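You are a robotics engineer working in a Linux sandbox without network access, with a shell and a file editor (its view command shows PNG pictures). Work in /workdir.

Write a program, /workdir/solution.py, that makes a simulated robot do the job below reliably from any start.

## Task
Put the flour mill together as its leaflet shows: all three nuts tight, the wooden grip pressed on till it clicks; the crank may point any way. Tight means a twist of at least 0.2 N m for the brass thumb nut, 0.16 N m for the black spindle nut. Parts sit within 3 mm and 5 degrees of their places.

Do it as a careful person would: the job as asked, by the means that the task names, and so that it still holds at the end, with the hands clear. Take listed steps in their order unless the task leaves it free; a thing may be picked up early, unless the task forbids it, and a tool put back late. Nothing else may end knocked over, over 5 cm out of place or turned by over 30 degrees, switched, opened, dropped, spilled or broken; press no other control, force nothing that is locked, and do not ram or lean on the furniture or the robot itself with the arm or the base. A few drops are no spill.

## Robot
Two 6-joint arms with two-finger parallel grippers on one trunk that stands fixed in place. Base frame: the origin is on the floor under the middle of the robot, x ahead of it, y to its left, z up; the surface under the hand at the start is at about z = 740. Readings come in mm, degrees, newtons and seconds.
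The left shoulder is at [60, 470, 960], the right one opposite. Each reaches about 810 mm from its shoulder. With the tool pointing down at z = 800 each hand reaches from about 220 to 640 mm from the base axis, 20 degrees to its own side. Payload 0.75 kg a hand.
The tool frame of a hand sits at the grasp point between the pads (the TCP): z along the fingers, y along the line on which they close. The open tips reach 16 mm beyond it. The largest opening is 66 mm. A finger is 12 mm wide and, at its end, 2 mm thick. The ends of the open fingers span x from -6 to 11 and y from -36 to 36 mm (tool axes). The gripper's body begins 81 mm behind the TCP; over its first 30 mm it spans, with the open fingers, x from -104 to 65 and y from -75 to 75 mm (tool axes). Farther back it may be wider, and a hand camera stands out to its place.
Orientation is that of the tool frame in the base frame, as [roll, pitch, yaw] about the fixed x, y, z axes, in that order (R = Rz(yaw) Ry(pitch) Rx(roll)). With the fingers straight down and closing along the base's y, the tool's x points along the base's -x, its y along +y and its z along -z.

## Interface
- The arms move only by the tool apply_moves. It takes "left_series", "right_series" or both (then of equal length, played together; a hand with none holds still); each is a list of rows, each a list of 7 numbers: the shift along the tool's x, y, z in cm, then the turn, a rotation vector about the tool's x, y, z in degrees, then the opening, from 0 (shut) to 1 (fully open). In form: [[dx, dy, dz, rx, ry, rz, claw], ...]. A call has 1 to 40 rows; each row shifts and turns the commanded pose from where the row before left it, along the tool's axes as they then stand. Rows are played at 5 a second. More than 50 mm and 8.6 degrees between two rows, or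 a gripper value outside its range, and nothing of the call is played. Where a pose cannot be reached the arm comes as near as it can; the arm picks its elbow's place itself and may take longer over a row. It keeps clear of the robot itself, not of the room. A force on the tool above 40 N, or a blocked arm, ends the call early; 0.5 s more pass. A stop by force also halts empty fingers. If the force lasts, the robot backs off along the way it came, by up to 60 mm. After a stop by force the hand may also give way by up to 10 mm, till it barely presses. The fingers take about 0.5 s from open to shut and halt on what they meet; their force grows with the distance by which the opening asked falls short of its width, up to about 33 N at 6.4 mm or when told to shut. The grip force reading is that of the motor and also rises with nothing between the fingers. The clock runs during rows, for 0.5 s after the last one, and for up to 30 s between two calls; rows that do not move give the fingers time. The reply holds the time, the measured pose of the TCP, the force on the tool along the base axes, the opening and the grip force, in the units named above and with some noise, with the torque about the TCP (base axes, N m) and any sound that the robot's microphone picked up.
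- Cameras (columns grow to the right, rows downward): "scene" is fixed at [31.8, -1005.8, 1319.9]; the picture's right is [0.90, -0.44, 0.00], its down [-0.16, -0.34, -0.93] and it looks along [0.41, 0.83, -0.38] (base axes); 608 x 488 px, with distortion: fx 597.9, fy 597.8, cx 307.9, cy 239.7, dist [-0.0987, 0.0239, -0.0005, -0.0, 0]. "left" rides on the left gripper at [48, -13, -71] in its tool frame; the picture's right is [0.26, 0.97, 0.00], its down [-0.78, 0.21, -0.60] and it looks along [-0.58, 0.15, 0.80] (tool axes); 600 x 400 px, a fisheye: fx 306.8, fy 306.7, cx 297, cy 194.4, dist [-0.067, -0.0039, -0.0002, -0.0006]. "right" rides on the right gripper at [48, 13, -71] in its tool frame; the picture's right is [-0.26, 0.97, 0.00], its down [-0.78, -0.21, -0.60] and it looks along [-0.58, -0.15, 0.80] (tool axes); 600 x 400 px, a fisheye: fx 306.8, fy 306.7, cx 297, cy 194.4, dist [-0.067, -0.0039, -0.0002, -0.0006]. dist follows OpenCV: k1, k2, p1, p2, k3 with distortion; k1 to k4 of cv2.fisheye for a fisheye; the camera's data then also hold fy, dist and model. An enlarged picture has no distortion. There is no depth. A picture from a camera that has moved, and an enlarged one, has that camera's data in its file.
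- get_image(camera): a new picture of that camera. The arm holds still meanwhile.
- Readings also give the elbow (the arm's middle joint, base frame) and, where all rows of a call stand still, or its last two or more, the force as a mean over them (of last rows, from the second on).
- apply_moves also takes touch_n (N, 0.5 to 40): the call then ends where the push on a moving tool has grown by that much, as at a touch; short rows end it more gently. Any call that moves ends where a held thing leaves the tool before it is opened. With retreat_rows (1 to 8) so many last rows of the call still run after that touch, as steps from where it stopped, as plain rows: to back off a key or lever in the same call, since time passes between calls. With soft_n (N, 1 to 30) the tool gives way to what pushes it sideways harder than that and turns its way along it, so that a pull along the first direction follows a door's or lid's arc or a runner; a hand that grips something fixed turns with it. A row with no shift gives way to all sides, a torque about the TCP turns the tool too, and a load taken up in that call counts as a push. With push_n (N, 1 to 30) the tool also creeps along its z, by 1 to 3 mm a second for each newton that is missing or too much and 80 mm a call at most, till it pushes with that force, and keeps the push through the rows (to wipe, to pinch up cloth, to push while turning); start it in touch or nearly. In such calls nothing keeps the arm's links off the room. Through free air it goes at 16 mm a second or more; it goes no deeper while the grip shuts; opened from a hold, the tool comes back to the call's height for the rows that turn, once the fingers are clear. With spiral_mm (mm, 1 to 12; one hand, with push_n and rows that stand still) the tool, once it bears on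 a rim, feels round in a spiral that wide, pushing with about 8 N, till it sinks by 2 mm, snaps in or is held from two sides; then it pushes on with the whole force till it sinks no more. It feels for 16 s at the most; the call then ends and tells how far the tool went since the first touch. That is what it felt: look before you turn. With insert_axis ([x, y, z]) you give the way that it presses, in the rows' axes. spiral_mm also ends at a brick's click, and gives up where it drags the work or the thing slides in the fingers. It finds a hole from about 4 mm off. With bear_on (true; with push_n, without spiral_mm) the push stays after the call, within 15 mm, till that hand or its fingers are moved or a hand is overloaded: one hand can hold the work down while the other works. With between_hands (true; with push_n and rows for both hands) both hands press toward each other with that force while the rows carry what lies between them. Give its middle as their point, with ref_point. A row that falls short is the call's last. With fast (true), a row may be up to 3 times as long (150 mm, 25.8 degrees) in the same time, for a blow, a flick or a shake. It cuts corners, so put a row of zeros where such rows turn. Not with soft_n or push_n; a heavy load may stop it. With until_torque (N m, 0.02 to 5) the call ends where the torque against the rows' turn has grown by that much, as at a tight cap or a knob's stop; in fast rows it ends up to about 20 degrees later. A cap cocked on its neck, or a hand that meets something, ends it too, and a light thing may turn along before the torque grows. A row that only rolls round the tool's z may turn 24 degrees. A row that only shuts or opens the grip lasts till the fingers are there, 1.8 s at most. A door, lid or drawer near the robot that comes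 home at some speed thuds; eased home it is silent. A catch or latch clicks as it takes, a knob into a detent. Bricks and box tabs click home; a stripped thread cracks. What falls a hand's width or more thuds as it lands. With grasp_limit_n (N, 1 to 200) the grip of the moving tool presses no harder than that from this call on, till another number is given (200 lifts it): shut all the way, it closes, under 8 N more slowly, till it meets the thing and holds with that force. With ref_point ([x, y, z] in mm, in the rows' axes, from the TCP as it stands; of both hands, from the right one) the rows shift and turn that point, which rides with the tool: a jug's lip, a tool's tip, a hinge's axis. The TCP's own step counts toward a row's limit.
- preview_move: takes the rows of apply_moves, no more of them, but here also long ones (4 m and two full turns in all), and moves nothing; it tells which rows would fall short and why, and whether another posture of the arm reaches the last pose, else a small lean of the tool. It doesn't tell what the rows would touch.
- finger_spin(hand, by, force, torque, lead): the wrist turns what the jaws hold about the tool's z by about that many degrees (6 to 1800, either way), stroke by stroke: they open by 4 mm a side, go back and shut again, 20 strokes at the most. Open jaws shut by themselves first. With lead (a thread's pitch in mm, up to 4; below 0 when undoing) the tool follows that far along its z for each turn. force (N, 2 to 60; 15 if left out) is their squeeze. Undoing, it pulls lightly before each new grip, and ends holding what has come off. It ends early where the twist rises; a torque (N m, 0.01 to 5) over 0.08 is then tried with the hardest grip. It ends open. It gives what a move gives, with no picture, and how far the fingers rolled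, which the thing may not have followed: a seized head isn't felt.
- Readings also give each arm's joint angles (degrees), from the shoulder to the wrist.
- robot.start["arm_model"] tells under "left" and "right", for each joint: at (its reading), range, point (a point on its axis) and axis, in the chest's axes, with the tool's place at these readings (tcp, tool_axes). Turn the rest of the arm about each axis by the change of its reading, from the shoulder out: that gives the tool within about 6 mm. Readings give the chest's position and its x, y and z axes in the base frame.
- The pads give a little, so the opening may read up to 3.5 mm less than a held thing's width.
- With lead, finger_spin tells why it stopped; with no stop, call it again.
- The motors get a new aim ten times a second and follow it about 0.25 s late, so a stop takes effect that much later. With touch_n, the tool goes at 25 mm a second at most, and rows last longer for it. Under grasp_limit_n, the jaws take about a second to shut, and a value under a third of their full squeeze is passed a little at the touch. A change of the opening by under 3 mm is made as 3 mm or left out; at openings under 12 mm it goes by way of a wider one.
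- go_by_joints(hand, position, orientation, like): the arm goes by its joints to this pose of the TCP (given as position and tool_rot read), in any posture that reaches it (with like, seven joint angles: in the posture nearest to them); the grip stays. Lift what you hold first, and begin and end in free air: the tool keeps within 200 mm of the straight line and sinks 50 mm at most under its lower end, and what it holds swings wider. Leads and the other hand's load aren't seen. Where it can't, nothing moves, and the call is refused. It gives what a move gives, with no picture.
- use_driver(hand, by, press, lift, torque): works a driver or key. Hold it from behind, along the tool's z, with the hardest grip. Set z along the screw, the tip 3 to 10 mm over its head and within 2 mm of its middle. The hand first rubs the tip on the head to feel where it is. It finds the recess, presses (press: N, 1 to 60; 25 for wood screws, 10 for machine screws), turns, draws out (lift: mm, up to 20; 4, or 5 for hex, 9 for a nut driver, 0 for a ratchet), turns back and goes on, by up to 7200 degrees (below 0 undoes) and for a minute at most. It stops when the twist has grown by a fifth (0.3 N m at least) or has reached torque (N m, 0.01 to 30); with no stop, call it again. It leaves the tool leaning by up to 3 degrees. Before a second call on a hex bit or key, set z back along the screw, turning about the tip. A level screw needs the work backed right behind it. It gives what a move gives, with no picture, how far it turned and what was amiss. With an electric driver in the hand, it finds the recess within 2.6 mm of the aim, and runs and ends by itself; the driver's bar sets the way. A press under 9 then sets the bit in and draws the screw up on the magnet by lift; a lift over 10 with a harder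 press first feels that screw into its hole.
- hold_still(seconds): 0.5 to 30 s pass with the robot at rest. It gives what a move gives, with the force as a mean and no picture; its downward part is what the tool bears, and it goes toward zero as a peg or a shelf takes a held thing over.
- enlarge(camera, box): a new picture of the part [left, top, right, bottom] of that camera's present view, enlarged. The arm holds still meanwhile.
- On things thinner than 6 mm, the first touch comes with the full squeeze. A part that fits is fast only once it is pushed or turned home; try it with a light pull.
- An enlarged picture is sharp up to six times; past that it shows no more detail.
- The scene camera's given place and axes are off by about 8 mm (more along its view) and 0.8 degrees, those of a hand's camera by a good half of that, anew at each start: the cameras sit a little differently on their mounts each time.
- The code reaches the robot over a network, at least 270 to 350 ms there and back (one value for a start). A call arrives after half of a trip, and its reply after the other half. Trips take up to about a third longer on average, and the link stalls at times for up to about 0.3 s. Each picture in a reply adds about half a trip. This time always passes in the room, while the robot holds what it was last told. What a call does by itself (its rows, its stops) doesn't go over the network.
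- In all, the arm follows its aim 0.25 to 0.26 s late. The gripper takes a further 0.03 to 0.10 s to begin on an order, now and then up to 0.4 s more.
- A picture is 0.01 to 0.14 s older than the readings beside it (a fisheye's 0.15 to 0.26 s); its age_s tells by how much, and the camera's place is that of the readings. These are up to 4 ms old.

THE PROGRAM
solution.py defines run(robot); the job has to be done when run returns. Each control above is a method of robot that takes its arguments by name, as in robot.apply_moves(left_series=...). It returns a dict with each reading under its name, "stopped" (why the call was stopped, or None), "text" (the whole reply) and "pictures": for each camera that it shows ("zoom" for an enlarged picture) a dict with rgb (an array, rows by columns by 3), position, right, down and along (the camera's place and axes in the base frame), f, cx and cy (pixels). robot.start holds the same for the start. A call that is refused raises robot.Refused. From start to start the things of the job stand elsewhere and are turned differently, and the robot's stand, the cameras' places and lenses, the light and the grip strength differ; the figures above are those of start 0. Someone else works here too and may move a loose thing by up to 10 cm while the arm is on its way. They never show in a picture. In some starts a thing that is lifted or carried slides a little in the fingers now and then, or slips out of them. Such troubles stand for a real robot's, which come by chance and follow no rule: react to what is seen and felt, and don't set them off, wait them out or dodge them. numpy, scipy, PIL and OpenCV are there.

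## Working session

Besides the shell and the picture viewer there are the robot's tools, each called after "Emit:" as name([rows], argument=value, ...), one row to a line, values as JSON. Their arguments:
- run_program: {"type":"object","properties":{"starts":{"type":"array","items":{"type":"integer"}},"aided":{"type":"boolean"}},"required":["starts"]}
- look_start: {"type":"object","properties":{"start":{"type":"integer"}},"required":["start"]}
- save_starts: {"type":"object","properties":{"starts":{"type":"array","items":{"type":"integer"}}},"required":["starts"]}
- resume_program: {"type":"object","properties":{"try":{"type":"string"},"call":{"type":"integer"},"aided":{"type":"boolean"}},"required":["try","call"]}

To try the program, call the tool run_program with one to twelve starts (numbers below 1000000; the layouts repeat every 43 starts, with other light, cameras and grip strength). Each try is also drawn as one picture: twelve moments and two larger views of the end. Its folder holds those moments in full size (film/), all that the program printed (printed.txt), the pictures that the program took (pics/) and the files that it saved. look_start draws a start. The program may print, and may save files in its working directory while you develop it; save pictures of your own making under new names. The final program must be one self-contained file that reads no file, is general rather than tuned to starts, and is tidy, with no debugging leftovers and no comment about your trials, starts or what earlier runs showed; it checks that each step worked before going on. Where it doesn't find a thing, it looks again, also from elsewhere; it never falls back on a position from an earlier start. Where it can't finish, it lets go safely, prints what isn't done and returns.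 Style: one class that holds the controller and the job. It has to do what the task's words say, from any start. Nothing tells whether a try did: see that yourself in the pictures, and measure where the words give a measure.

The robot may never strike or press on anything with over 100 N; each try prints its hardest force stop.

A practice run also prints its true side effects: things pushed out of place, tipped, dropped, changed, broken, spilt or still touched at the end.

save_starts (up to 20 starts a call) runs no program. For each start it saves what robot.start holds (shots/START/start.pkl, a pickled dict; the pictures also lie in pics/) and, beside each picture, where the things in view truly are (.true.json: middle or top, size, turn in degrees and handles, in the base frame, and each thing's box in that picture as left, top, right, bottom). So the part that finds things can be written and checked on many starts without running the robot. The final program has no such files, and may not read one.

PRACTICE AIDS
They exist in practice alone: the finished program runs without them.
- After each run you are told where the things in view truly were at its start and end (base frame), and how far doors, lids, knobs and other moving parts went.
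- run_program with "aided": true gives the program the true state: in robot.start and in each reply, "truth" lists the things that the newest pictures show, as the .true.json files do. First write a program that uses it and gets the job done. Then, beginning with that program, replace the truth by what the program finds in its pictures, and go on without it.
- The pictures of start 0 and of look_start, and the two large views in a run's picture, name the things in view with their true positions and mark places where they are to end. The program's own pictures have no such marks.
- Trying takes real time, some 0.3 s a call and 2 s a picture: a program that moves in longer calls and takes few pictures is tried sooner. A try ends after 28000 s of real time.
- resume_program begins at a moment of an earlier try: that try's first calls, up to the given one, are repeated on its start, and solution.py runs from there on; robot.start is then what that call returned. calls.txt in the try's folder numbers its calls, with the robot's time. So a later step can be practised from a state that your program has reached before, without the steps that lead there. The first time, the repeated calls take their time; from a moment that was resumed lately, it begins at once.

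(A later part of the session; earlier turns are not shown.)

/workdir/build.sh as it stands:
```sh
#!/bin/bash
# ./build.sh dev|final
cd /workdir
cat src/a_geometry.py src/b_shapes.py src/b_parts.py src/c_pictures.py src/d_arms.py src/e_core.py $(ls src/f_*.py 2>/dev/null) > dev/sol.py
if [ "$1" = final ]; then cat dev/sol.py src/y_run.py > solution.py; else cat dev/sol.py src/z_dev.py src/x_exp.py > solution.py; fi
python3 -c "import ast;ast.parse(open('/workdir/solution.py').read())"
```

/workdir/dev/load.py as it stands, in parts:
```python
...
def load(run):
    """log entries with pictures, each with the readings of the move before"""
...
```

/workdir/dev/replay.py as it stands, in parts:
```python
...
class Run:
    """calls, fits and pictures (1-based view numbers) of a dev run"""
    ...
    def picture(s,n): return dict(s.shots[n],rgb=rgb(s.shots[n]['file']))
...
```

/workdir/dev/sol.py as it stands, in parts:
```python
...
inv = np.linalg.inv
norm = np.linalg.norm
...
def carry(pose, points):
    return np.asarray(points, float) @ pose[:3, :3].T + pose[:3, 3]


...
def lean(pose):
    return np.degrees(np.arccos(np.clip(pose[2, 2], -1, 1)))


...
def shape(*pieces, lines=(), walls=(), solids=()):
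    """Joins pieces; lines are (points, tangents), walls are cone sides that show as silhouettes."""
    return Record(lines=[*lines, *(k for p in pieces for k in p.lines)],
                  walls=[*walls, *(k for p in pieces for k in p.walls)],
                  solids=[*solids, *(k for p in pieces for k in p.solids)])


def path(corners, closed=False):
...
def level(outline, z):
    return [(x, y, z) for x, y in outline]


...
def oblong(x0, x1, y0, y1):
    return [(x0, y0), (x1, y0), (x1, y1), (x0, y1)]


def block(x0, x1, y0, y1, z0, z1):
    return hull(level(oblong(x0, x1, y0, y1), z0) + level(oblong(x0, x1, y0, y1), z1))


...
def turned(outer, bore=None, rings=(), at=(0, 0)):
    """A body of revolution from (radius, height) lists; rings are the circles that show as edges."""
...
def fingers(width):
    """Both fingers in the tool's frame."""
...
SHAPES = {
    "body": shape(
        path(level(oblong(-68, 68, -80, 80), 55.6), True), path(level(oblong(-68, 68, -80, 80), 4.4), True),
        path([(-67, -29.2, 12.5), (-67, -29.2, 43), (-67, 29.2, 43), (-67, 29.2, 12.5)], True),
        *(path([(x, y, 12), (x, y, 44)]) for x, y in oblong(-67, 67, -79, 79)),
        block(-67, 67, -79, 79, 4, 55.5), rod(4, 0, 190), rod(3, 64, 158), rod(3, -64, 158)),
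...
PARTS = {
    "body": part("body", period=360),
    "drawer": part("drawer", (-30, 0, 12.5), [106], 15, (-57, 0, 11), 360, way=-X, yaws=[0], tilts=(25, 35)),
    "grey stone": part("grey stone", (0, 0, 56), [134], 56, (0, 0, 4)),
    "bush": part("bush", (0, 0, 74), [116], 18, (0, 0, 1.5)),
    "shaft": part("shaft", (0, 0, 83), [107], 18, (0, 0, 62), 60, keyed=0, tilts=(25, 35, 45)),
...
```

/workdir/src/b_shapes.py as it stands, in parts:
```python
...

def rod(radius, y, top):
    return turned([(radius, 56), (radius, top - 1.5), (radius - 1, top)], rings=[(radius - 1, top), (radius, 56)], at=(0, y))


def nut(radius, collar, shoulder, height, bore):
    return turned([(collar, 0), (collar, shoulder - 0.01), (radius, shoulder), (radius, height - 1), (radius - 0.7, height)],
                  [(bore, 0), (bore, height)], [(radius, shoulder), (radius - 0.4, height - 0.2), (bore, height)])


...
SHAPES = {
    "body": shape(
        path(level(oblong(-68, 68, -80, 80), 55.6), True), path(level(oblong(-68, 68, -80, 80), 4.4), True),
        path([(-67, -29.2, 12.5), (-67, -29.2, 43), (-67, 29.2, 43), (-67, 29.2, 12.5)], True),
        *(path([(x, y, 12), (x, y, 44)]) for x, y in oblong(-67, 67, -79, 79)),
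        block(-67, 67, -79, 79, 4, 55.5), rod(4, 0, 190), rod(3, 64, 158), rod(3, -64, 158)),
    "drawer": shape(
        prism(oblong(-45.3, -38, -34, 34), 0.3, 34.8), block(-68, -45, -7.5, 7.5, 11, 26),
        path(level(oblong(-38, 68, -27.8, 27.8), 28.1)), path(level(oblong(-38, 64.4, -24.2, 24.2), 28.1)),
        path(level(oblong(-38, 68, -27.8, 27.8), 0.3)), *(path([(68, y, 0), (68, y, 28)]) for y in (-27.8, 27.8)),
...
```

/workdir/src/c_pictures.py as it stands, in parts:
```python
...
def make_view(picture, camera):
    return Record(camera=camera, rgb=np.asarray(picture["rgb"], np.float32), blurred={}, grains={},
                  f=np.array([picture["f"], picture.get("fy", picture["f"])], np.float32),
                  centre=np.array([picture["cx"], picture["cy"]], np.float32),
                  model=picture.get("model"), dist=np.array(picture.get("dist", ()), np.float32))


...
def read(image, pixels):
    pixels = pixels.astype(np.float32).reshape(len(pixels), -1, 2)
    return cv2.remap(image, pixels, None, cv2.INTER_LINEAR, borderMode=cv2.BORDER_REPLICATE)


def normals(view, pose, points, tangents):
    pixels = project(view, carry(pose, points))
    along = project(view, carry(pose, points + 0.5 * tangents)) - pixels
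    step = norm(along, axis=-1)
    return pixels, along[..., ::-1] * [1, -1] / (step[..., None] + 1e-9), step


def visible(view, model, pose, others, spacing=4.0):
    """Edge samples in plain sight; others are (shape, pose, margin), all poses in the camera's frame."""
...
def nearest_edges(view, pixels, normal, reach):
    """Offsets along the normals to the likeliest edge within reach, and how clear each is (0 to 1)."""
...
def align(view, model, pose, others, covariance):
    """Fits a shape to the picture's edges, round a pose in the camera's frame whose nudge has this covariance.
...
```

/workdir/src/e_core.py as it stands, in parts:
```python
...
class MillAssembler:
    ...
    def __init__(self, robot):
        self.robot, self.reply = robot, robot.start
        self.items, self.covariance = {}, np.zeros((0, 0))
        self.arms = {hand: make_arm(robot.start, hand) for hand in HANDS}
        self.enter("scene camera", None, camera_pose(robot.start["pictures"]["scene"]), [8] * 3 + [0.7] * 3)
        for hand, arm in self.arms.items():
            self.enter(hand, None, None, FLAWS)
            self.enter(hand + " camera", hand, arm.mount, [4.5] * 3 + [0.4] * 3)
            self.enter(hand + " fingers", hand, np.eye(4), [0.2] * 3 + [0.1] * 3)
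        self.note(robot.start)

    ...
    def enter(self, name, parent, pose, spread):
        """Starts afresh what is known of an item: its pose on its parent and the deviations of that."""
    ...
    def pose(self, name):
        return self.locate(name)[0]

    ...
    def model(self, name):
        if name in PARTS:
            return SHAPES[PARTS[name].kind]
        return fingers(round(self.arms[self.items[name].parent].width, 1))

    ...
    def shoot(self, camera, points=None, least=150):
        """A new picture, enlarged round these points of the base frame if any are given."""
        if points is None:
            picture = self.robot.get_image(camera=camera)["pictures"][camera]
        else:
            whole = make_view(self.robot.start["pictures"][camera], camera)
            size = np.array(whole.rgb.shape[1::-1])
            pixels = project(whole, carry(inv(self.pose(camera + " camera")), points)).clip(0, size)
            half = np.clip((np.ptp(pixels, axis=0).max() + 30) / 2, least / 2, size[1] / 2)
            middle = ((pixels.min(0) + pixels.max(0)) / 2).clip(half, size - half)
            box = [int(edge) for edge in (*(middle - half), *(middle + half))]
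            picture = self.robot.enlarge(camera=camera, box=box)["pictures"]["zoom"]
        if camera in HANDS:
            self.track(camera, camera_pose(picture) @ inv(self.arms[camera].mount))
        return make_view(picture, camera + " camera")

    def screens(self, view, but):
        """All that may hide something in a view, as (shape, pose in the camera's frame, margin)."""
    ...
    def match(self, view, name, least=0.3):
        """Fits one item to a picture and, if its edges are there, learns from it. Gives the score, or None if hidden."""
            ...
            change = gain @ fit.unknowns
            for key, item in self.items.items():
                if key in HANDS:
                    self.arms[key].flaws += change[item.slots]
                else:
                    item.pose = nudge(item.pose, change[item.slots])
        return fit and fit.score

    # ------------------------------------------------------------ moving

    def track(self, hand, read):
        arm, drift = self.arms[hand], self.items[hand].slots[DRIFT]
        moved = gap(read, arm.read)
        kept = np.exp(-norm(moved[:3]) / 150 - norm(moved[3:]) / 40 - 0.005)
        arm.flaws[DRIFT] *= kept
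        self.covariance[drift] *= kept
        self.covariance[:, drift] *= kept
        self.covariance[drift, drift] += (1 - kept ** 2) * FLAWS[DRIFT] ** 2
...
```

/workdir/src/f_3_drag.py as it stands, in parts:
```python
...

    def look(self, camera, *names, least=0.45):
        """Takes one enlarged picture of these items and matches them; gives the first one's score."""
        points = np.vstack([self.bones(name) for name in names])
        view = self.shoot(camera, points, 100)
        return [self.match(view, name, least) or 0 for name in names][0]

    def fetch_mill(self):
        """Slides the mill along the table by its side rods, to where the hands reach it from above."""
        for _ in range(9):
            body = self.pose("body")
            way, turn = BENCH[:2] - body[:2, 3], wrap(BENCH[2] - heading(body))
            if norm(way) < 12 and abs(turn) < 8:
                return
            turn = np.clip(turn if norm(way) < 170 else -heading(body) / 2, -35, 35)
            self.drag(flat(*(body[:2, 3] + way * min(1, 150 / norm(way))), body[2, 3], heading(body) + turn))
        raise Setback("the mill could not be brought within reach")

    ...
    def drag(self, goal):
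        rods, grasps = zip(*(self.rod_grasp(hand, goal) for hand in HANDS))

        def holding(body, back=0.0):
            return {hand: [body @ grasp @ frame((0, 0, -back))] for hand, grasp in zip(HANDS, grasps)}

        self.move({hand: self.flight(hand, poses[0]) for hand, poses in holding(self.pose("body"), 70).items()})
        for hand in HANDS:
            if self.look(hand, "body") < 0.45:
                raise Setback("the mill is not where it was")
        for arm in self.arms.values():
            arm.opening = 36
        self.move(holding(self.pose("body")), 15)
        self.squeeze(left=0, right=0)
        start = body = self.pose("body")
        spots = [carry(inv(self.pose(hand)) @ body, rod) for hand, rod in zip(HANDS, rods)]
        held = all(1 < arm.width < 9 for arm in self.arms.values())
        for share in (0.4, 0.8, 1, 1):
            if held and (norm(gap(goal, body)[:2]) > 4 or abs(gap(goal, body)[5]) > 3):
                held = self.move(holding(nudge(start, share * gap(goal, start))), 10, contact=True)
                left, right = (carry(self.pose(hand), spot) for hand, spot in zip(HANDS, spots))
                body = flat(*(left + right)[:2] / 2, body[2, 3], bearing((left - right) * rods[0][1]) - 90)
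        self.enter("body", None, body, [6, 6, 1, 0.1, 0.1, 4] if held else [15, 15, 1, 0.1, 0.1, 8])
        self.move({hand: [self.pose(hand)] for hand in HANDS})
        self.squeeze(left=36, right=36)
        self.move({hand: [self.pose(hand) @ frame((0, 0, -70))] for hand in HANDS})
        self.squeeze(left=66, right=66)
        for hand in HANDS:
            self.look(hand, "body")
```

View /tmp/a.png

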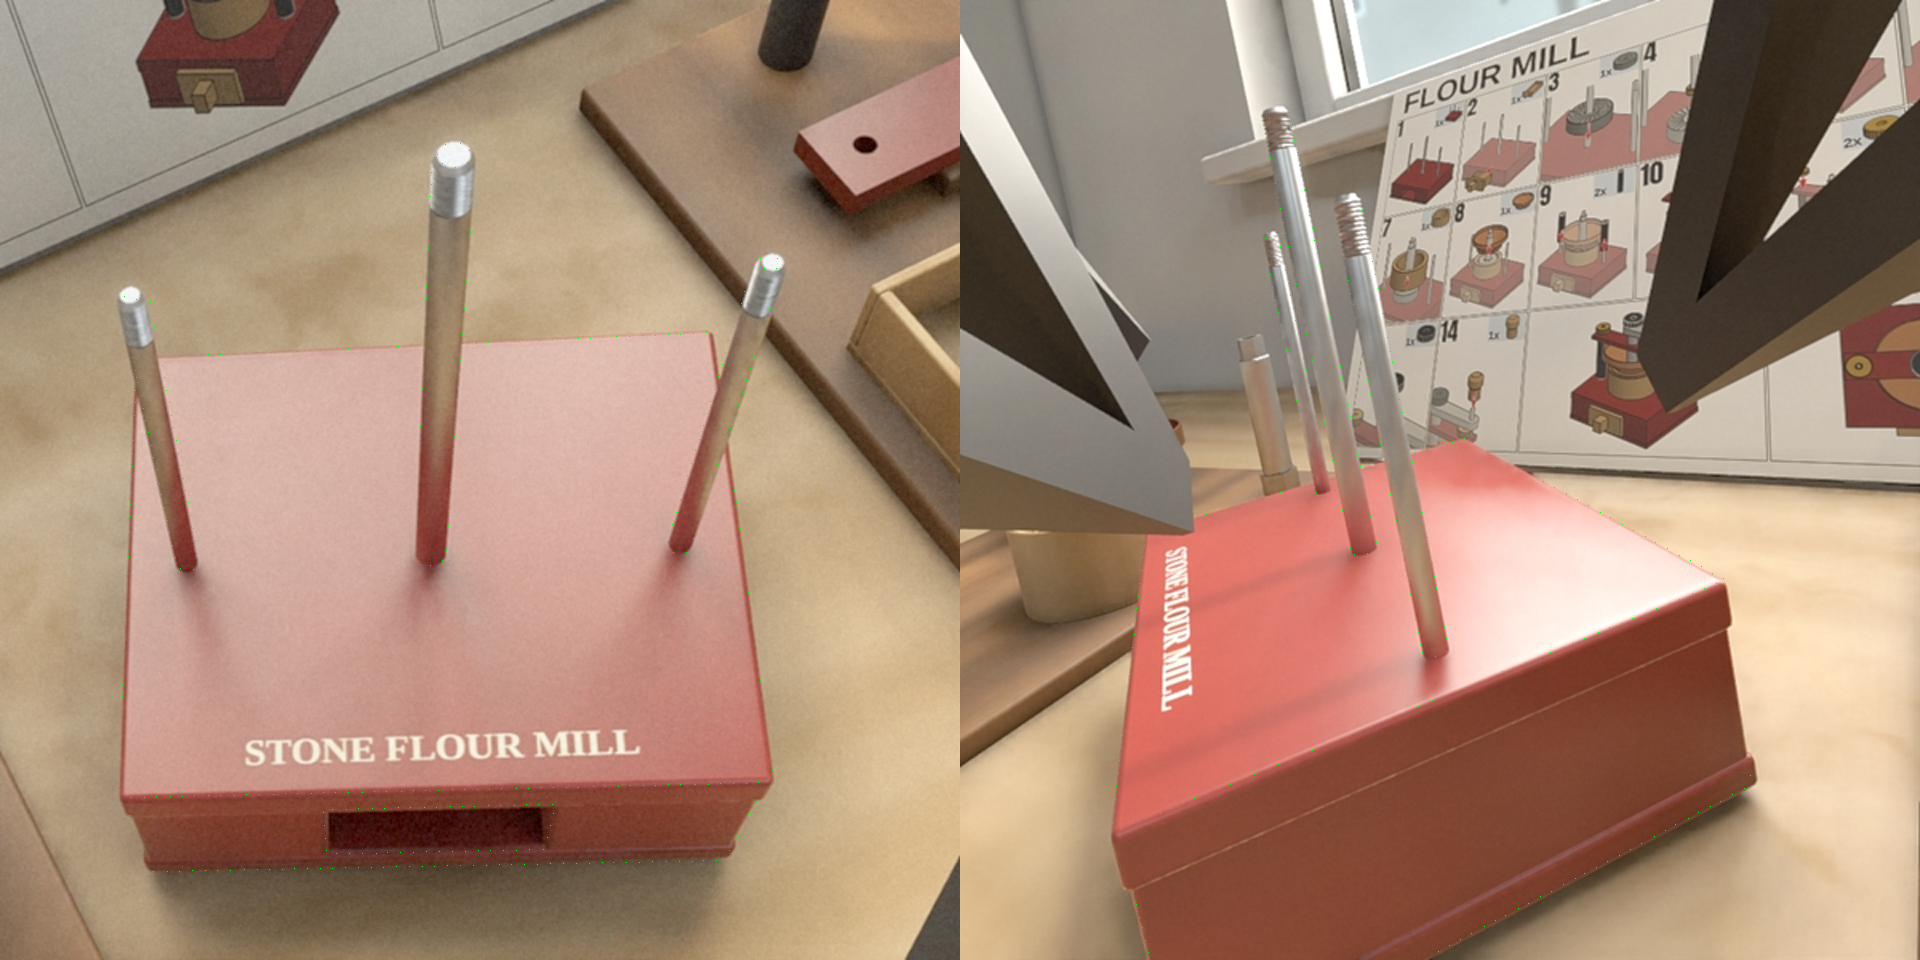

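```bash
cd /workdir && cat > /tmp/d.py <<'E'
import sys; sys.path.insert(0,'/workdir/dev')
from part import *
cases,big=pickle.load(open('/workdir/dev/cases.pkl','rb')); C=[c for c in cases if c['name']=='body']
V=[make_view(Run(c['run']).picture(c['view']),c['camera']) for c in C]
O=[[(fingers(round(c['width'],1)),c['hand'],1)]+[(SHAPES[PARTS[n].kind],Q,0) for n,Q in c['others']] for c in C]
def rod2(r,y,top,c,h): return turned([(r,56),(r,top-h),(r-c,top)],rings=[(r-c,top),(r,56)],at=(0,y))
def make(x,y,bx,bz,foot,low,ix,iy,tw,t0,t1,sp,rt,c,h,c2,h2,r1,r2):
    return shape(path(level(oblong(bx-x,x-bx,bx-y,y-bx),56),True),path(level(oblong(-x,x,-y,y),56-bz),True),path(level(oblong(-x,x,-y,y),foot),True),path(level(oblong(-x,x,-y,y),low),True),
      path([(-ix,-tw,t0),(-ix,-tw,t1),(-ix,tw,t1),(-ix,tw,t0)],True),*(path([(a,b,12),(a,b,44)]) for a,b in oblong(-ix,ix,-iy,iy)),
      block(.2-ix,ix-.2,.2-iy,iy-.2,4,55.9),block(-x,x,-y,y,45,56-bz),rod2(r1,0,sp,c,h),rod2(r2,64,rt,c2,h2),rod2(r2,-64,rt,c2,h2))
p=dict(x=68,y=80,bx=1.2,bz=1.2,foot=5,low=44.5,ix=67,iy=79,tw=29.2,t0=12.5,t1=43,sp=190,rt=158,c=1.2,h=2,c2=1,h2=2,r1=4,r2=3)
poses=[c['pose'] for c in C]
def cost(p,sig):
    m=make(**p); c=0
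    for v,T,o in zip(V,poses,O):
        P,G=visible(v,m,T,o,3); px,n,_=normals(v,T,P,G); k=v.f[0]/norm(T[:3,3]); s=max(sig*k,.8)
        off,cl=nearest_edges(v,px,n,max(2,2.5*s)); c+=(cl**2*np.exp(-.5*(off/s)**2)).mean()
    return c/len(V)
for step,sig in((.4,.4),(.2,.25),(.2,.25),(.1,.2)):
    F=[align(v,make(**p),T,o,np.diag([1]*3+[.4]*3)**2) for v,T,o in zip(V,poses,O)]; poses=[f.pose for f in F]; best=cost(p,sig)
    for k in p:
        for d in(step,-step):
            for _ in range(4):
                q=dict(p); q[k]+=d; c=cost(q,sig)
                if c>best+1e-4: best,p=c,q
                else: break
    print('%.3f'%best,{k:round(v,1) for k,v in p.items()},[round(float(f.score),2) for f in F],flush=True)
print([round(float(lean(c['cam']@T)),2) for c,T in zip(C,poses)])
E
time python3 /tmp/d.py
```

```text
0.512 {'x': 68, 'y': 80, 'bx': 1.2, 'bz': 0.8, 'foot': 5, 'low': 44.5, 'ix': 67, 'iy': 78.2, 'tw': 30.0, 't0': 12.5, 't1': 43, 'sp': 190.4, 'rt': 158.8, 'c': 1.2, 'h': 2, 'c2': 1, 'h2': 2, 'r1': 4, 'r2': 3} [0.85, 0.79, 0.77, 0.79, 0.77, 0.78, 0.81, 0.8, 0.82, 0.81]
0.528 {'x': 68, 'y': 80, 'bx': 1.0, 'bz': 0.8, 'foot': 5, 'low': 44.5, 'ix': 67, 'iy': 78.2, 'tw': 30.0, 't0': 12.3, 't1': 43.2, 'sp': 190.4, 'rt': 158.8, 'c': 1.4, 'h': 2, 'c2': 1, 'h2': 2, 'r1': 4, 'r2': 3} [0.85, 0.79, 0.78, 0.79, 0.77, 0.8, 0.8, 0.81, 0.82, 0.81]
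0.534 {'x': 68, 'y': 80, 'bx': 1.0, 'bz': 0.8, 'foot': 5, 'low': 44.5, 'ix': 67, 'iy': 78.2, 'tw': 30.0, 't0': 12.3, 't1': 43.2, 'sp': 190.4, 'rt': 158.8, 'c': 1.4, 'h': 1.8, 'c2': 1, 'h2': 2.2, 'r1': 4, 'r2': 3} [0.85, 0.79, 0.78, 0.79, 0.77, 0.8, 0.8, 0.82, 0.83, 0.8]
0.536 {'x': 68, 'y': 80, 'bx': 1.0, 'bz': 0.7, 'foot': 5, 'low': 44.6, 'ix': 67, 'iy': 78.3, 'tw': 30.0, 't0': 12.3, 't1': 43.2, 'sp': 190.4, 'rt': 158.7, 'c': 1.4, 'h': 1.8, 'c2': 1.1, 'h2': 2.2, 'r1': 4, 'r2': 3} [0.85, 0.79, 0.78, 0.8, 0.77, 0.8, 0.8, 0.82, 0.82, 0.8]
[0.46, 0.14, 0.2, 0.52, 0.35, 0.53, 0.24, 0.18, 0.24, 1.1]
real	0m38.226s
user	0m38.601s
sys	0m0.544s
```

```bash
cd /workdir && python3 - <<'E'
s=open('src/b_shapes.py').read()
a=s.index('def rod('); b=s.index('def nut(')
s=s[:a]+'''def rod(radius, y, top):
    return turned([(radius, 56), (radius, top - 2), (0.65 * radius, top)], rings=[(0.65 * radius, top), (radius, 56)], at=(0, y))


'''+s[b:]
a=s.index('    "body": shape('); b=s.index('    "drawer": shape(')
s=s[:a]+'''    "body": shape(
        path(level(oblong(-67, 67, -79, 79), 56), True),
        *(path(level(oblong(-68, 68, -80, 80), z), True) for z in (5, 44.6, 55.2)),
        path([(-67, -30, 12.3), (-67, -30, 43.2), (-67, 30, 43.2), (-67, 30, 12.3)], True),
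        *(path([(x, y, 12), (x, y, 44)]) for x, y in oblong(-67, 67, -78.3, 78.3)),
        block(-66.8, 66.8, -78, 78, 4, 55.9), block(-68, 68, -80, 80, 45, 55.2),
        rod(4, 0, 190.3), rod(3, 64, 158.6), rod(3, -64, 158.6)),
'''+s[b:]
open('src/b_shapes.py','w').write(s)

s=open('src/e_core.py').read()
s=s.replace('''            whole = make_view(self.robot.start["pictures"][camera], camera)
''','''            whole = self.lenses[camera]
''')
s=s.replace('''        self.enter("scene camera"''','''        self.lenses = {camera: make_view(picture, camera + " camera") for camera, picture in robot.start["pictures"].items()}
        self.enter("scene camera"''')
s=s.replace("least / 2, size[1] / 2)","least / 2, 160)")
s=s.replace('''    # ------------------------------------------------------------ moving
''','''    def look(self, camera, *names, least=0.5):
        """Takes one picture, enlarged round what shows of these items, and matches them; gives their scores."""
        lens, into = self.lenses[camera], inv(self.pose(camera + " camera"))
        points = [carry(self.pose(name), visible(lens, self.model(name), into @ self.pose(name), self.screens(lens, name), 2)[0])
                  for name in names]
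        if not sum(map(len, points)):
            return [None] * len(names)
        view = self.shoot(camera, np.vstack(points), 100)
        return [self.match(view, name, least) for name in names]

    # ------------------------------------------------------------ moving
''')
open('src/e_core.py','w').write(s)
s=open('src/f_3_drag.py').read()
a=s.index('    def look('); b=s.index('    def fetch_mill')
s=s[:a]+s[b:]
s=s.replace('''if self.look(hand, "body") < 0.45:''','''if (self.look(hand, "body", least=0.6)[0] or 0) < 0.6:''').replace('''            self.look(hand, "body")
''','''            self.look(hand, "body", least=0.6)
''')
open('src/f_3_drag.py','w').write(s)
E
./build.sh dev
```

```text
(no output)
```

Emit:
run_program(starts=[1], aided=true)

```text
start 1: the program ran to its end; ended at 131 s after 75 calls; force stops 2, the hardest at 40 N; side effects: none; picture: runs/018_start1/film.png
truly, at the start (base frame, mm): red mill body middle [535.0, 21.0, 835.0], turned -125.0 degrees; flour drawer middle [500.0, -155.0, 767.0], turned -90.0 degrees; grey millstone middle [443.0, 204.0, 759.0], turned -87.0 degrees; brass bush middle [516.0, 338.0, 754.0], turned -87.0 degrees; drive shaft middle [658.0, 201.0, 798.0], turned -87.0 degrees; beige millstone middle [437.0, 314.0, 760.0], turned -87.0 degrees; wooden stone casing middle [553.0, 208.0, 771.0], turned -87.0 degrees; copper hopper middle [624.0, 326.0, 770.0], turned -87.0 degrees; black pillar middle [677.0, -180.0, 791.0], turned -90.0 degrees; black pillar middle [677.0, -280.0, 791.0], turned -90.0 degrees; red bridge bar middle [620.0, -230.0, 762.0], turned -90.0 degrees; mill crank middle [558.0, -278.0, 765.0], turned -90.0 degrees; brass thumb nut middle [500.0,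 -235.0, 757.0], turned -90.0 degrees; brass thumb nut middle [500.0, -305.0, 757.0], turned -90.0 degrees; black spindle nut middle [440.0, -235.0, 758.0], turned -90.0 degrees; wooden crank grip middle [440.0, -305.0, 770.0], turned -90.0 degrees
truly, at the end (base frame, mm): red mill body middle [305.0, 0.0, 835.0], turned -24.0 degrees; flour drawer middle [500.0, -155.0, 767.0], turned -90.0 degrees; grey millstone middle [443.0, 204.0, 759.0], turned -87.0 degrees; brass bush middle [516.0, 338.0, 754.0], turned -87.0 degrees; drive shaft middle [658.0, 201.0, 798.0], turned -87.0 degrees; beige millstone middle [437.0, 314.0, 760.0], turned -87.0 degrees; wooden stone casing middle [553.0, 208.0, 771.0], turned -87.0 degrees; copper hopper middle [624.0, 326.0, 770.0], turned -87.0 degrees; black pillar middle [677.0, -180.0, 791.0], turned -90.0 degrees; black pillar middle [677.0, -280.0, 791.0], turned -90.0 degrees; red bridge bar middle [620.0, -230.0, 762.0], turned -90.0 degrees; mill crank middle [558.0, -278.0, 765.0], turned -90.0 degrees; brass thumb nut middle [500.0, -235.0, 757.0], turned -90.0 degrees; brass thumb nut middle [500.0, -305.0, 757.0], turned -90.0 degrees; black spindle nut middle [440.0, -235.0, 758.0], turned -90.0 degrees; wooden crank grip middle [440.0, -305.0, 770.0], turned -90.0 degrees
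```

```bash
cd /workdir && cut -c1-190 runs/018_start1/log.txt | grep -v squeeze | head -110
```

```text
   #1 left  to [365. 135. 979.] err [-0.4 -0.6 -0.6  0.1  0.2  0.1] F [ 6. -7. -0.] w 66.0
   #1 right to [369. -99. 979.] err [ 0.6 -0.3 -2.  -0.5  0.1 -0.4] F [ 5.  7. -0.] w 66.0
   v001 left  left fingers  ok  0.90 n 238 u2.7 [ 2.8 -1.4  0.7 -0.3  0.4 -1. ] 0.3s
   v002 left  body          ok  0.80 n1132 u1.6 [-4.7  0.1 -1.8 -2.7  2.7  3.1] 0.7s
   v003 right right fingers ok  0.79 n 231 u1.8 [-0.2 -2.  -6.   0.3 -0.2 -0.1] 0.3s
   v004 right body          ok  0.80 n1019 u1.5 [ 0.3  8.1  3.8  3.   0.9 -2.4] 0.6s
> fetch_mill #5 t3
> drag #5 t3
   #6 left  to [569. 115. 876.] err [ 1.3  1.9 -3.   0.7 -0.2 -0.2] F [ 2. -0.  3.] w 66.0
   #6 right to [477. -60. 881.] err [ 1.6  1.6 -0.3 -0.   0.3  0.3] F [2. 1. 2.] w 66.0
   v005 left  body          ok  0.79 n1087 u1.5 [ 1.3  1.7 -1.3 -0.1 -0.5  0.3] 0.4s
   v006 right body          ok  0.79 n 991 u1.0 [-0.3 -0.1  1.   0.  -0.1 -0. ] 0.4s
   #9 left  to [571.  73. 820.] err [-0.7  0.2 -0.9 -0.1  0.1 -0.1] F [-11.   6.   3.] w 36.0
   #9 right to [498. -31. 820.] err [ 0.4 -3.4 -4.9 -0.3  0.4 -0.4] F [-7. -7.  5.] w 36.0
   #11 left  to [505.  72. 820.] err [ 3.6  5.4 -5.6  0.5 -0.1  0.6] F [15. -9. -8.] w 5.8 strain [ 0.5 -0.5 -0.1  0.4  0.5 -0. ]
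   #11 right to [445. -41. 820.] err [ 7.6 -5.2 -4.2 -0.1  0.  -1.1] F [11.  8. -8.] w 5.8 strain [ 0.8 -0.7  0.4  0.3  0.  -0.4]
   #12 left  to [439.  69. 820.] err [ 2.8  3.8 -5.6  0.8  0.4 -0.1] F [ 13.  -7. -14.] w 5.8 strain [ 1.  -1.2  0.5  1.9 -0.2 -0.9]
   #12 right to [392. -50. 820.] err [ 0.6 -5.6 -4.2 -0.5  0.2 -0.1] F [ 10.   6. -10.] w 5.8 strain [ 1.3 -0.8 -0.3  0.   0.   0.3]
   #13 left  to [405.  68. 820.] err [ 1.2  7.4 -5.4  0.5  0.3  0.7] F [ 13.  -6. -16.] w 5.8 strain [ 1.6 -1.4 -0.4  1.2  0.2  0. ]
   #13 right to [366. -54. 820.] err [-1.5 -1.5 -3.9 -0.6  0.2  0.3] F [  8.   5. -12.] w 5.8 strain [ 1.3 -1.1  0.   0.5 -0.2  0.2]
   #14 left  to [406.  75. 815.] err [-0.6 -0.4  0.   0.2 -0.1 -0.1] F [  4.  -6. -10.] w 5.4
   #14 right to [365. -55. 816.] err [-0.8 -0.3  0.  -0.1  0.   0.2] F [ 2.  5. -9.] w 5.8
   #16 left  to [389. 113. 872.] err [-0.3 -0.7  2.6 -0.2 -0.3 -0. ] F [ 5. -5. -3.] w 35.7
   #16 right to [353. -88. 877.] err [ 0.2  1.2 -0.8 -0.1 -0.2 -0. ] F [ 5.  6. -4.] w 35.7
   v007 left  body          ok  0.78 n1078 u0.6 [ 1.7  0.1 -0.3  0.1 -0.1 -0.6] 0.5s
   v008 right body          ok  0.81 n 962 u2.0 [-1.   1.8  1.7  0.3 -0.1 -0.1] 0.3s
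> drag #19 t32
   #20 left  to [422. 102. 881.] err [ 3.2  0.2 -0.1  0.1 -0.5 -0.1] F [ 1. -1.  3.] w 65.6
   #20 right to [354. -83. 881.] err [-1.   0.6 -0.2  0.3  0.1  0.4] F [1. 1. 3.] w 65.6
   v009 left  body          ok  0.79 n 998 u1.6 [-0.7 -0.9 -0.4 -0.  -0.1  0. ] 0.4s
   v010 right body          ok  0.81 n1027 u0.4 [-0.  -0.1 -0.1 -0.  -0.   0. ] 0.2s
   #23 left  to [405.  71. 820.] err [ 0.1 -0.5  0.   0.1  0.   0.1] F [ 1. -0.  2.] w 35.7
   #23 right to [365. -50. 820.] err [ 0.3 -2.4 -0.5 -0.1  0.1 -0.1] F [-4. -3.  3.] w 35.7
   #25 left  to [360.  70. 820.] err [ 8.4  3.4 -2.4  0.1 -0.4  1.3] F [ 13. -11. -10.] w 5.8 strain [ 0.8 -0.4  0.3  0.2  0.6 -0.3]
   #25 right to [350. -58. 820.] err [-3.2  3.7  0.3  0.4 -0.1  0.5] F [ 5.  9. -9.] w 5.8 strain [-0.5 -0.   0.  -0.6  0.2  0.5]
   #26 left  to [314.  65. 820.] err [ 2.5  3.6 -4.7  0.6  0.2  0.2] F [ 13. -10. -14.] w 5.8 strain [ 1.3 -0.9  0.3  0.6  0.6 -0.3]
   #26 right to [336. -61. 820.] err [-3.2  3.  -1.1 -0.2  0.1  0.5] F [-5. -1.  2.] w 5.8 strain [-1.  -0.3  0.4 -0.2  0.  -0. ]
   #27 left  to [292.  61. 820.] err [-7.  -0.6 -4.7  0.6  0.9 -0.7] F [ 11. -12. -19.] w 5.8 strain [ 0.7 -1.5  0.3  0.5 -0.  -0.4]
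   #27 right to [328. -61. 820.] err [-3.4  1.  -1.5 -0.1  0.2  0.2] F [-5. -0.  1.] w 5.8 strain [-1.4 -0.4  0.2 -0.1  0.1  0. ]
   #28 left  to [292.  61. 820.] err [-8.1 -1.6 -3.1  0.6  0.5 -1. ] F [  7. -13. -21.] w 5.8 strain [-0.2 -1.7  0.1  1.  -0.4 -0.6]
   #28 right to [328. -61. 820.] err [-3.3  0.2 -1.2 -0.3  0.2  0.7] F [-8. -0. -4.] w 5.8 strain [-1.7  0.   0.   0.1  0.   0. ]
   #29 left  to [284.  60. 817.] err [-0.1  1.  -0.4  0.5 -0.2  0.3] F [  4.  -6. -11.] w 5.4
   #29 right to [325. -61. 819.] err [-0.3  1.1  0.2 -0.  -0.3 -0.1] F [-0. -0. -3.] w 5.8
   #31 left  to [280.  94. 878.] err [ 1.3 -2.4  3.3 -0.3 -0.3  0.2] F [ 4. -6. -4.] w 35.7
   #31 right to [336. -93. 880.] err [ 2.   0.6 -0.3 -0.4 -0.1 -0.1] F [ 6.  5. -3.] w 35.7
   v011 left  body          ok  0.84 n1060 u0.6 [ 0.2  2.7 -0.3 -0.  -0.1  0.4] 0.5s
   v012 right body          ok  0.79 n1006 u2.4 [-1.6  0.5  1.3  0.  -0.2  0.2] 0.4s
> drag #34 t60
   #35 left  to [255.  86. 881.] err [ 0.7 -0.3 -0.1 -0.2  0.4  0.4] F [ 1. -1.  3.] w 65.6
   #35 right to [335. -90. 881.] err [ 0.8  0.6  0.5  0.2  0.  -0.2] F [1. 1. 4.] w 65.6
   v013 left  body          ok  0.79 n1142 u1.3 [ 1.   0.5 -0.1  0.   0.  -0. ] 0.4s
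   v014 right body          ok  0.80 n 982 u0.6 [-0.1 -0.  -0.  -0.  -0.   0. ] 0.2s
   #38 left  to [282.  63. 820.] err [ 0.4  0.6 -1.6  0.2 -0.  -0. ] F [-3.  5.  3.] w 35.7
   #38 right to [324. -57. 820.] err [ 1.7 -1.1 -0.8 -0.1  0.1 -0. ] F [-4. -6.  2.] w 35.7
   #40 left  to [271.  55. 820.] err [10.9  8.8 -1.9  0.3 -0.2  1.7] F [ 1. 11.  1.] w 5.8 strain [ 1.5 -0.  -0.5  0.7 -0.  -0.9]
   #40 right to [341. -52. 820.] err [-11.5  -3.2  -2.9  -0.9   0.9   1.7] F [-16. -16.   8.] w 5.8 strain [-0.7  0.3 -1.1  0.3 -0.8  0.4]
   #41 apply_moves stopped in row 5 (right hand): the force on the tool passed its limit at 40 N (the readings are from after the stop); the commanded pose is now the measured one stops so f
   #41 left  to [262.  44. 820.] err [16.4 15.9 -3.7  0.5  0.2 -1.4] F [ 0. -3.  3.] w 5.8 strain [0. 0. 0. 0. 0. 0.]
   #41 right to [356. -43. 820.] err [-13.3  -7.   -5.7  -1.3   1.3  -3. ] F [7. 5. 2.] w 5.8 strain [0. 0. 0. 0. 0. 0.]
   #42 apply_moves None stops so far: 1, the hardest at 40 N
   #42 left  to [278.  60. 816.] err [-0.   0.  -0.   0.   0.  -0.1] F [ 0. -3.  1.] w 5.4
   #42 right to [342. -50. 814.] err [-0.1  0.  -0.   0.1 -0.1 -0.1] F [6. 6. 0.] w 5.8
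   #43 apply_moves None stops so far: 1, the hardest at 40 N
   #44 apply_moves None stops so far: 1, the hardest at 40 N
   #44 left  to [245.  69. 877.] err [ 0.6  1.9 -2.   0.5  0.1 -0.1] F [ 2. -6. -4.] w 35.7
   #44 right to [366. -74. 876.] err [-3.  -1.7 -6.7 -0.6  0.   0.2] F [ 0.  1. -4.] w 35.7
   #45 apply_moves None stops so far: 1, the hardest at 40 N
   v015 left  body          ok  0.81 n1066 u0.9 [ 1.   0.1 -0.4 -0.1  0.1  1. ] 0.6s
   v016 right body          ok  0.81 n 998 u2.7 [-1.6  0.1  0.6  0.3 -0.2  0.1] 0.3s
> drag #47 t82
   #48 apply_moves None stops so far: 1, the hardest at 40 N
   #48 left  to [249.  82. 881.] err [ 1.   0.   0.6 -0.2 -0.   0.2] F [-1. -1.  3.] w 65.6
   #48 right to [360. -80. 881.] err [ 0.9  0.8  3.1  0.3 -0.5  0.1] F [2. 0. 3.] w 66.0
   v017 left  body          ok  0.80 n1036 u0.7 [ 0.   0.1 -0.   0.1  0.1  0. ] 0.3s
   v018 right body          ok  0.81 n 975 u0.7 [-0.1 -0.2 -0.2 -0.  -0.   0. ] 0.3s
   #51 apply_moves None stops so far: 1, the hardest at 40 N
   #51 left  to [276.  60. 820.] err [ 3.   1.3 -0.4 -0.  -0.1  0.4] F [-1.  6.  3.] w 35.7
   #51 right to [342. -50. 820.] err [-1.3  0.8  1.6 -0.2  0.1  0.2] F [-6. -6.  2.] w 35.7
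   #52 apply_moves None stops so far: 1, the hardest at 40 N
   #53 apply_moves None stops so far: 1, the hardest at 40 N
   #53 left  to [266.  49. 820.] err [13.4 10.3 -0.9  0.6 -0.2  2.3] F [-0. 11.  6.] w 5.8 strain [ 1.8  0.1 -0.3  0.3 -0.6 -0.5]
   #53 right to [354. -44. 820.] err [-12.2  -4.    1.4  -1.7   2.1   0.3] F [-20. -23.  16.] w 5.8 strain [-0.5  0.5 -0.9  0.3 -2.  -1.5]
   #54 apply_moves stopped in row 5 (right hand): the force on the tool passed its limit at 40 N (the readings are from after the stop); the commanded pose is now the measured one stops so f
   #54 left  to [257.  37. 820.] err [20.4 16.7 -3.7  0.8  0.4 -1.5] F [ 1. -6.  2.] w 5.8 strain [0. 0. 0. 0. 0. 0.]
   #54 right to [363. -35. 820.] err [-6.6 -6.8 -5.5 -0.6  0.6 -2. ] F [4. 5. 0.] w 5.8 strain [0. 0. 0. 0. 0. 0.]
   #55 apply_moves None stops so far: 2, the hardest at 40 N
   #55 left  to [277.  54. 816.] err [-0.1  0.1  0.  -0.  -0.1 -0.1] F [ 0. -6.  1.] w 5.8
   #55 right to [356. -42. 815.] err [-0. -0.  0.  0. -0.  0.] F [-0.  1. -0.] w 5.4
   #56 apply_moves None stops so far: 2, the hardest at 40 N
   #57 apply_moves None stops so far: 2, the hardest at 40 N
   #57 left  to [244.  63. 877.] err [-0.2  0.3 -0.7  0.1  0.1  0.1] F [ 3. -7. -3.] w 35.7
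   #57 right to [384. -63. 876.] err [-1.5 -1.6 -6.  -0.5  0.1 -0. ] F [ 1.  1. -4.] w 35.7
   #58 apply_moves None stops so far: 2, the hardest at 40 N
   v019 left  body          ok  0.80 n1116 u0.8 [ 0.2  1.1 -0.3  0.1  0.1  0.4] 0.6s
   v020 right body          ok  0.81 n1008 u2.3 [-1.7 -0.1 -0.   0.2 -0.1  0.1] 0.3s
> drag #60 t104
   #61 apply_moves None stops so far: 2, the hardest at 40 N
   #61 left  to [247.  76. 881.] err [ 3.3  1.1  1.8 -0.4 -0.2  0.3] F [ 1. -1.  3.] w 65.6
   #61 right to [381. -70. 881.] err [ 2.6  2.5  1.9  0.2 -0.3  0.1] F [0. 2. 3.] w 65.6
   v021 left  body          ok  0.79 n1055 u1.1 [-0.3  0.1 -0.3 -0.   0.   0.1] 0.3s
   v022 right body          ok  0.81 n 974 u0.8 [-0.1  0.2 -0.2 -0.  -0.   0. ] 0.3s
   #64 apply_moves None stops so far: 2, the hardest at 40 N
   #64 left  to [274.  54. 820.] err [ 0.   2.5 -1.5  0.6 -0.1  0. ] F [-2.  5.  4.] w 35.7
   #64 right to [358. -43. 820.] err [ 0.1 -0.1  2.6  0.3 -0.4  0.2] F [2. 1. 2.] w 35.7
   #65 apply_moves None stops so far: 2, the hardest at 40 N
   #66 apply_moves None stops so far: 2, the hardest at 40 N
   #66 left  to [265.  45. 820.] err [ 8.5  9.4 -1.9  0.9 -0.   1.8] F [-4. 16.  7.] w 5.8 strain [ 1.1  0.1 -0.4  0.1 -0.8 -0.3]
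   #66 right to [362. -38. 820.] err [-4.7 -4.   1.1 -1.   0.8  0.5] F [-14. -18.   8.] w 5.8 strain [ 0.   0.4 -0.5  0.4 -1.2 -0.4]
   #67 apply_moves None stops so far: 2, the hardest at 40 N
   #67 left  to [257.  35. 820.] err [13.7  9.8 -4.2  0.7  0.4  2. ] F [ 0. 18.  2.] w 5.8 strain [ 3.1 -0.3 -0.6 -0.5 -1.   0.2]
```

```bash
cd /workdir && cut -c1-190 runs/018_start1/log.txt | tail -24; ls runs/018_start1/film
```

```text
   #73 apply_moves None stops so far: 2, the hardest at 40 N
   #73 squeeze {'left': 66, 'right': 66} [(65.6, 0.0), (65.6, 0.1)]
   v023 left  body          ok  0.73 n1064 u1.3 [-0.4 -0.3  0.4 -0.1  0.2 -0.2] 0.5s
   v024 right body          ok  0.83 n1077 u1.6 [-1.   0.1 -0.2  0.2 -0.   0.1] 0.4s
   est body [303.4  -0.1 837.7] z 745.0..930.4 yaw -24.0 lean 0.1 true [([305.0, 0.0, 835.0], [740.0, 930.0], -24.0)]
checkpoint body call 75
   plan drawer right cost 196.5 tilt 25 swing -40 (np.float64(185.56088775569302), (np.int64(0), 0)) 0.0s
   plan grey stone left cost 27.3 tilt 45 swing 28 (np.float64(9.471706096877156), (np.int64(190), np.int64(4))) 5.7s
   plan bush left cost 21.3 tilt 0 swing -1 (np.float64(21.312401738879483), (np.int64(250), np.int64(32))) 4.8s
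   plan shaft left cost 12.6 tilt 25 swing 27 (np.float64(2.140679910493139), (np.int64(230), np.int64(0))) 0.7s
   plan beige stone left cost 18.6 tilt 0 swing -4 (np.float64(18.453927393989538), (np.int64(60), np.int64(28))) 1.3s
   plan casing left cost 44.5 tilt 50 swing 28 (np.float64(24.703731254551563), (np.int64(210), np.int64(16))) 3.0s
   plan hopper left cost 0.2 tilt 0 swing 2 (np.float64(0.0977842833363023), (np.int64(250), np.int64(0))) 0.5s
   plan pillar 1 right cost 24.2 tilt 35 swing 5 (np.float64(11.607017296655725), (np.int64(240), np.int64(0))) 3.5s
   plan pillar 2 right cost 23.0 tilt 25 swing 3 (np.float64(14.117497832956124), (np.int64(60), np.int64(0))) 5.7s
   plan bridge right cost 23.6 tilt 15 swing 67 (np.float64(10.289915464335305), (np.int64(180), np.int64(8))) 0.3s
   plan thumb nut 1 right cost 9.8 tilt 0 swing 2 (np.float64(9.70531371679318), (np.int64(330), 0)) 0.4s
   plan thumb nut 2 right cost 9.6 tilt 0 swing -1 (np.float64(9.608107104055671), (np.int64(330), 0)) 0.4s
   plan crank right cost 2.8 tilt 0 swing 68 (np.float64(0.8057298962568625), (np.int64(60), np.int64(0))) 0.1s
   plan spindle nut right cost 7.3 tilt 0 swing -2 (np.float64(7.107425238525215), (np.int64(350), 0)) 0.4s
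   plan grip right cost 0.2 tilt 0 swing -3 (np.float64(0.09003279982948885), (np.int64(40), 0)) 0.1s
left flaws [ 1.09  0.63 -0.23 -3.14  0.24 -1.56  0.83  0.1   1.56  0.6  -0.18 -1.63 -2.02 -0.29 -0.09 -0.17  0.09 -0.09  0.02] mount [ 3.46 -2.37 -0.48 -0.84 -0.39 -0.56]
right flaws [ 0.51  0.05  0.5  -2.01  1.3  -1.4   4.01  1.36  2.72 -0.06  0.75 -2.85 -5.27  0.35  0.08  0.13 -0.08  0.01 -0.06] mount [-4.4   0.89 -4.82 -0.16  0.2  -0.14]
cpu 43.199660465
00_0s.png
01_12s.png
02_24s.png
03_39s.png
04_50s.png
05_60s.png
06_72s.png
07_83s.png
08_94s.png
09_106s.png
10_117s.png
11_131s.png
```

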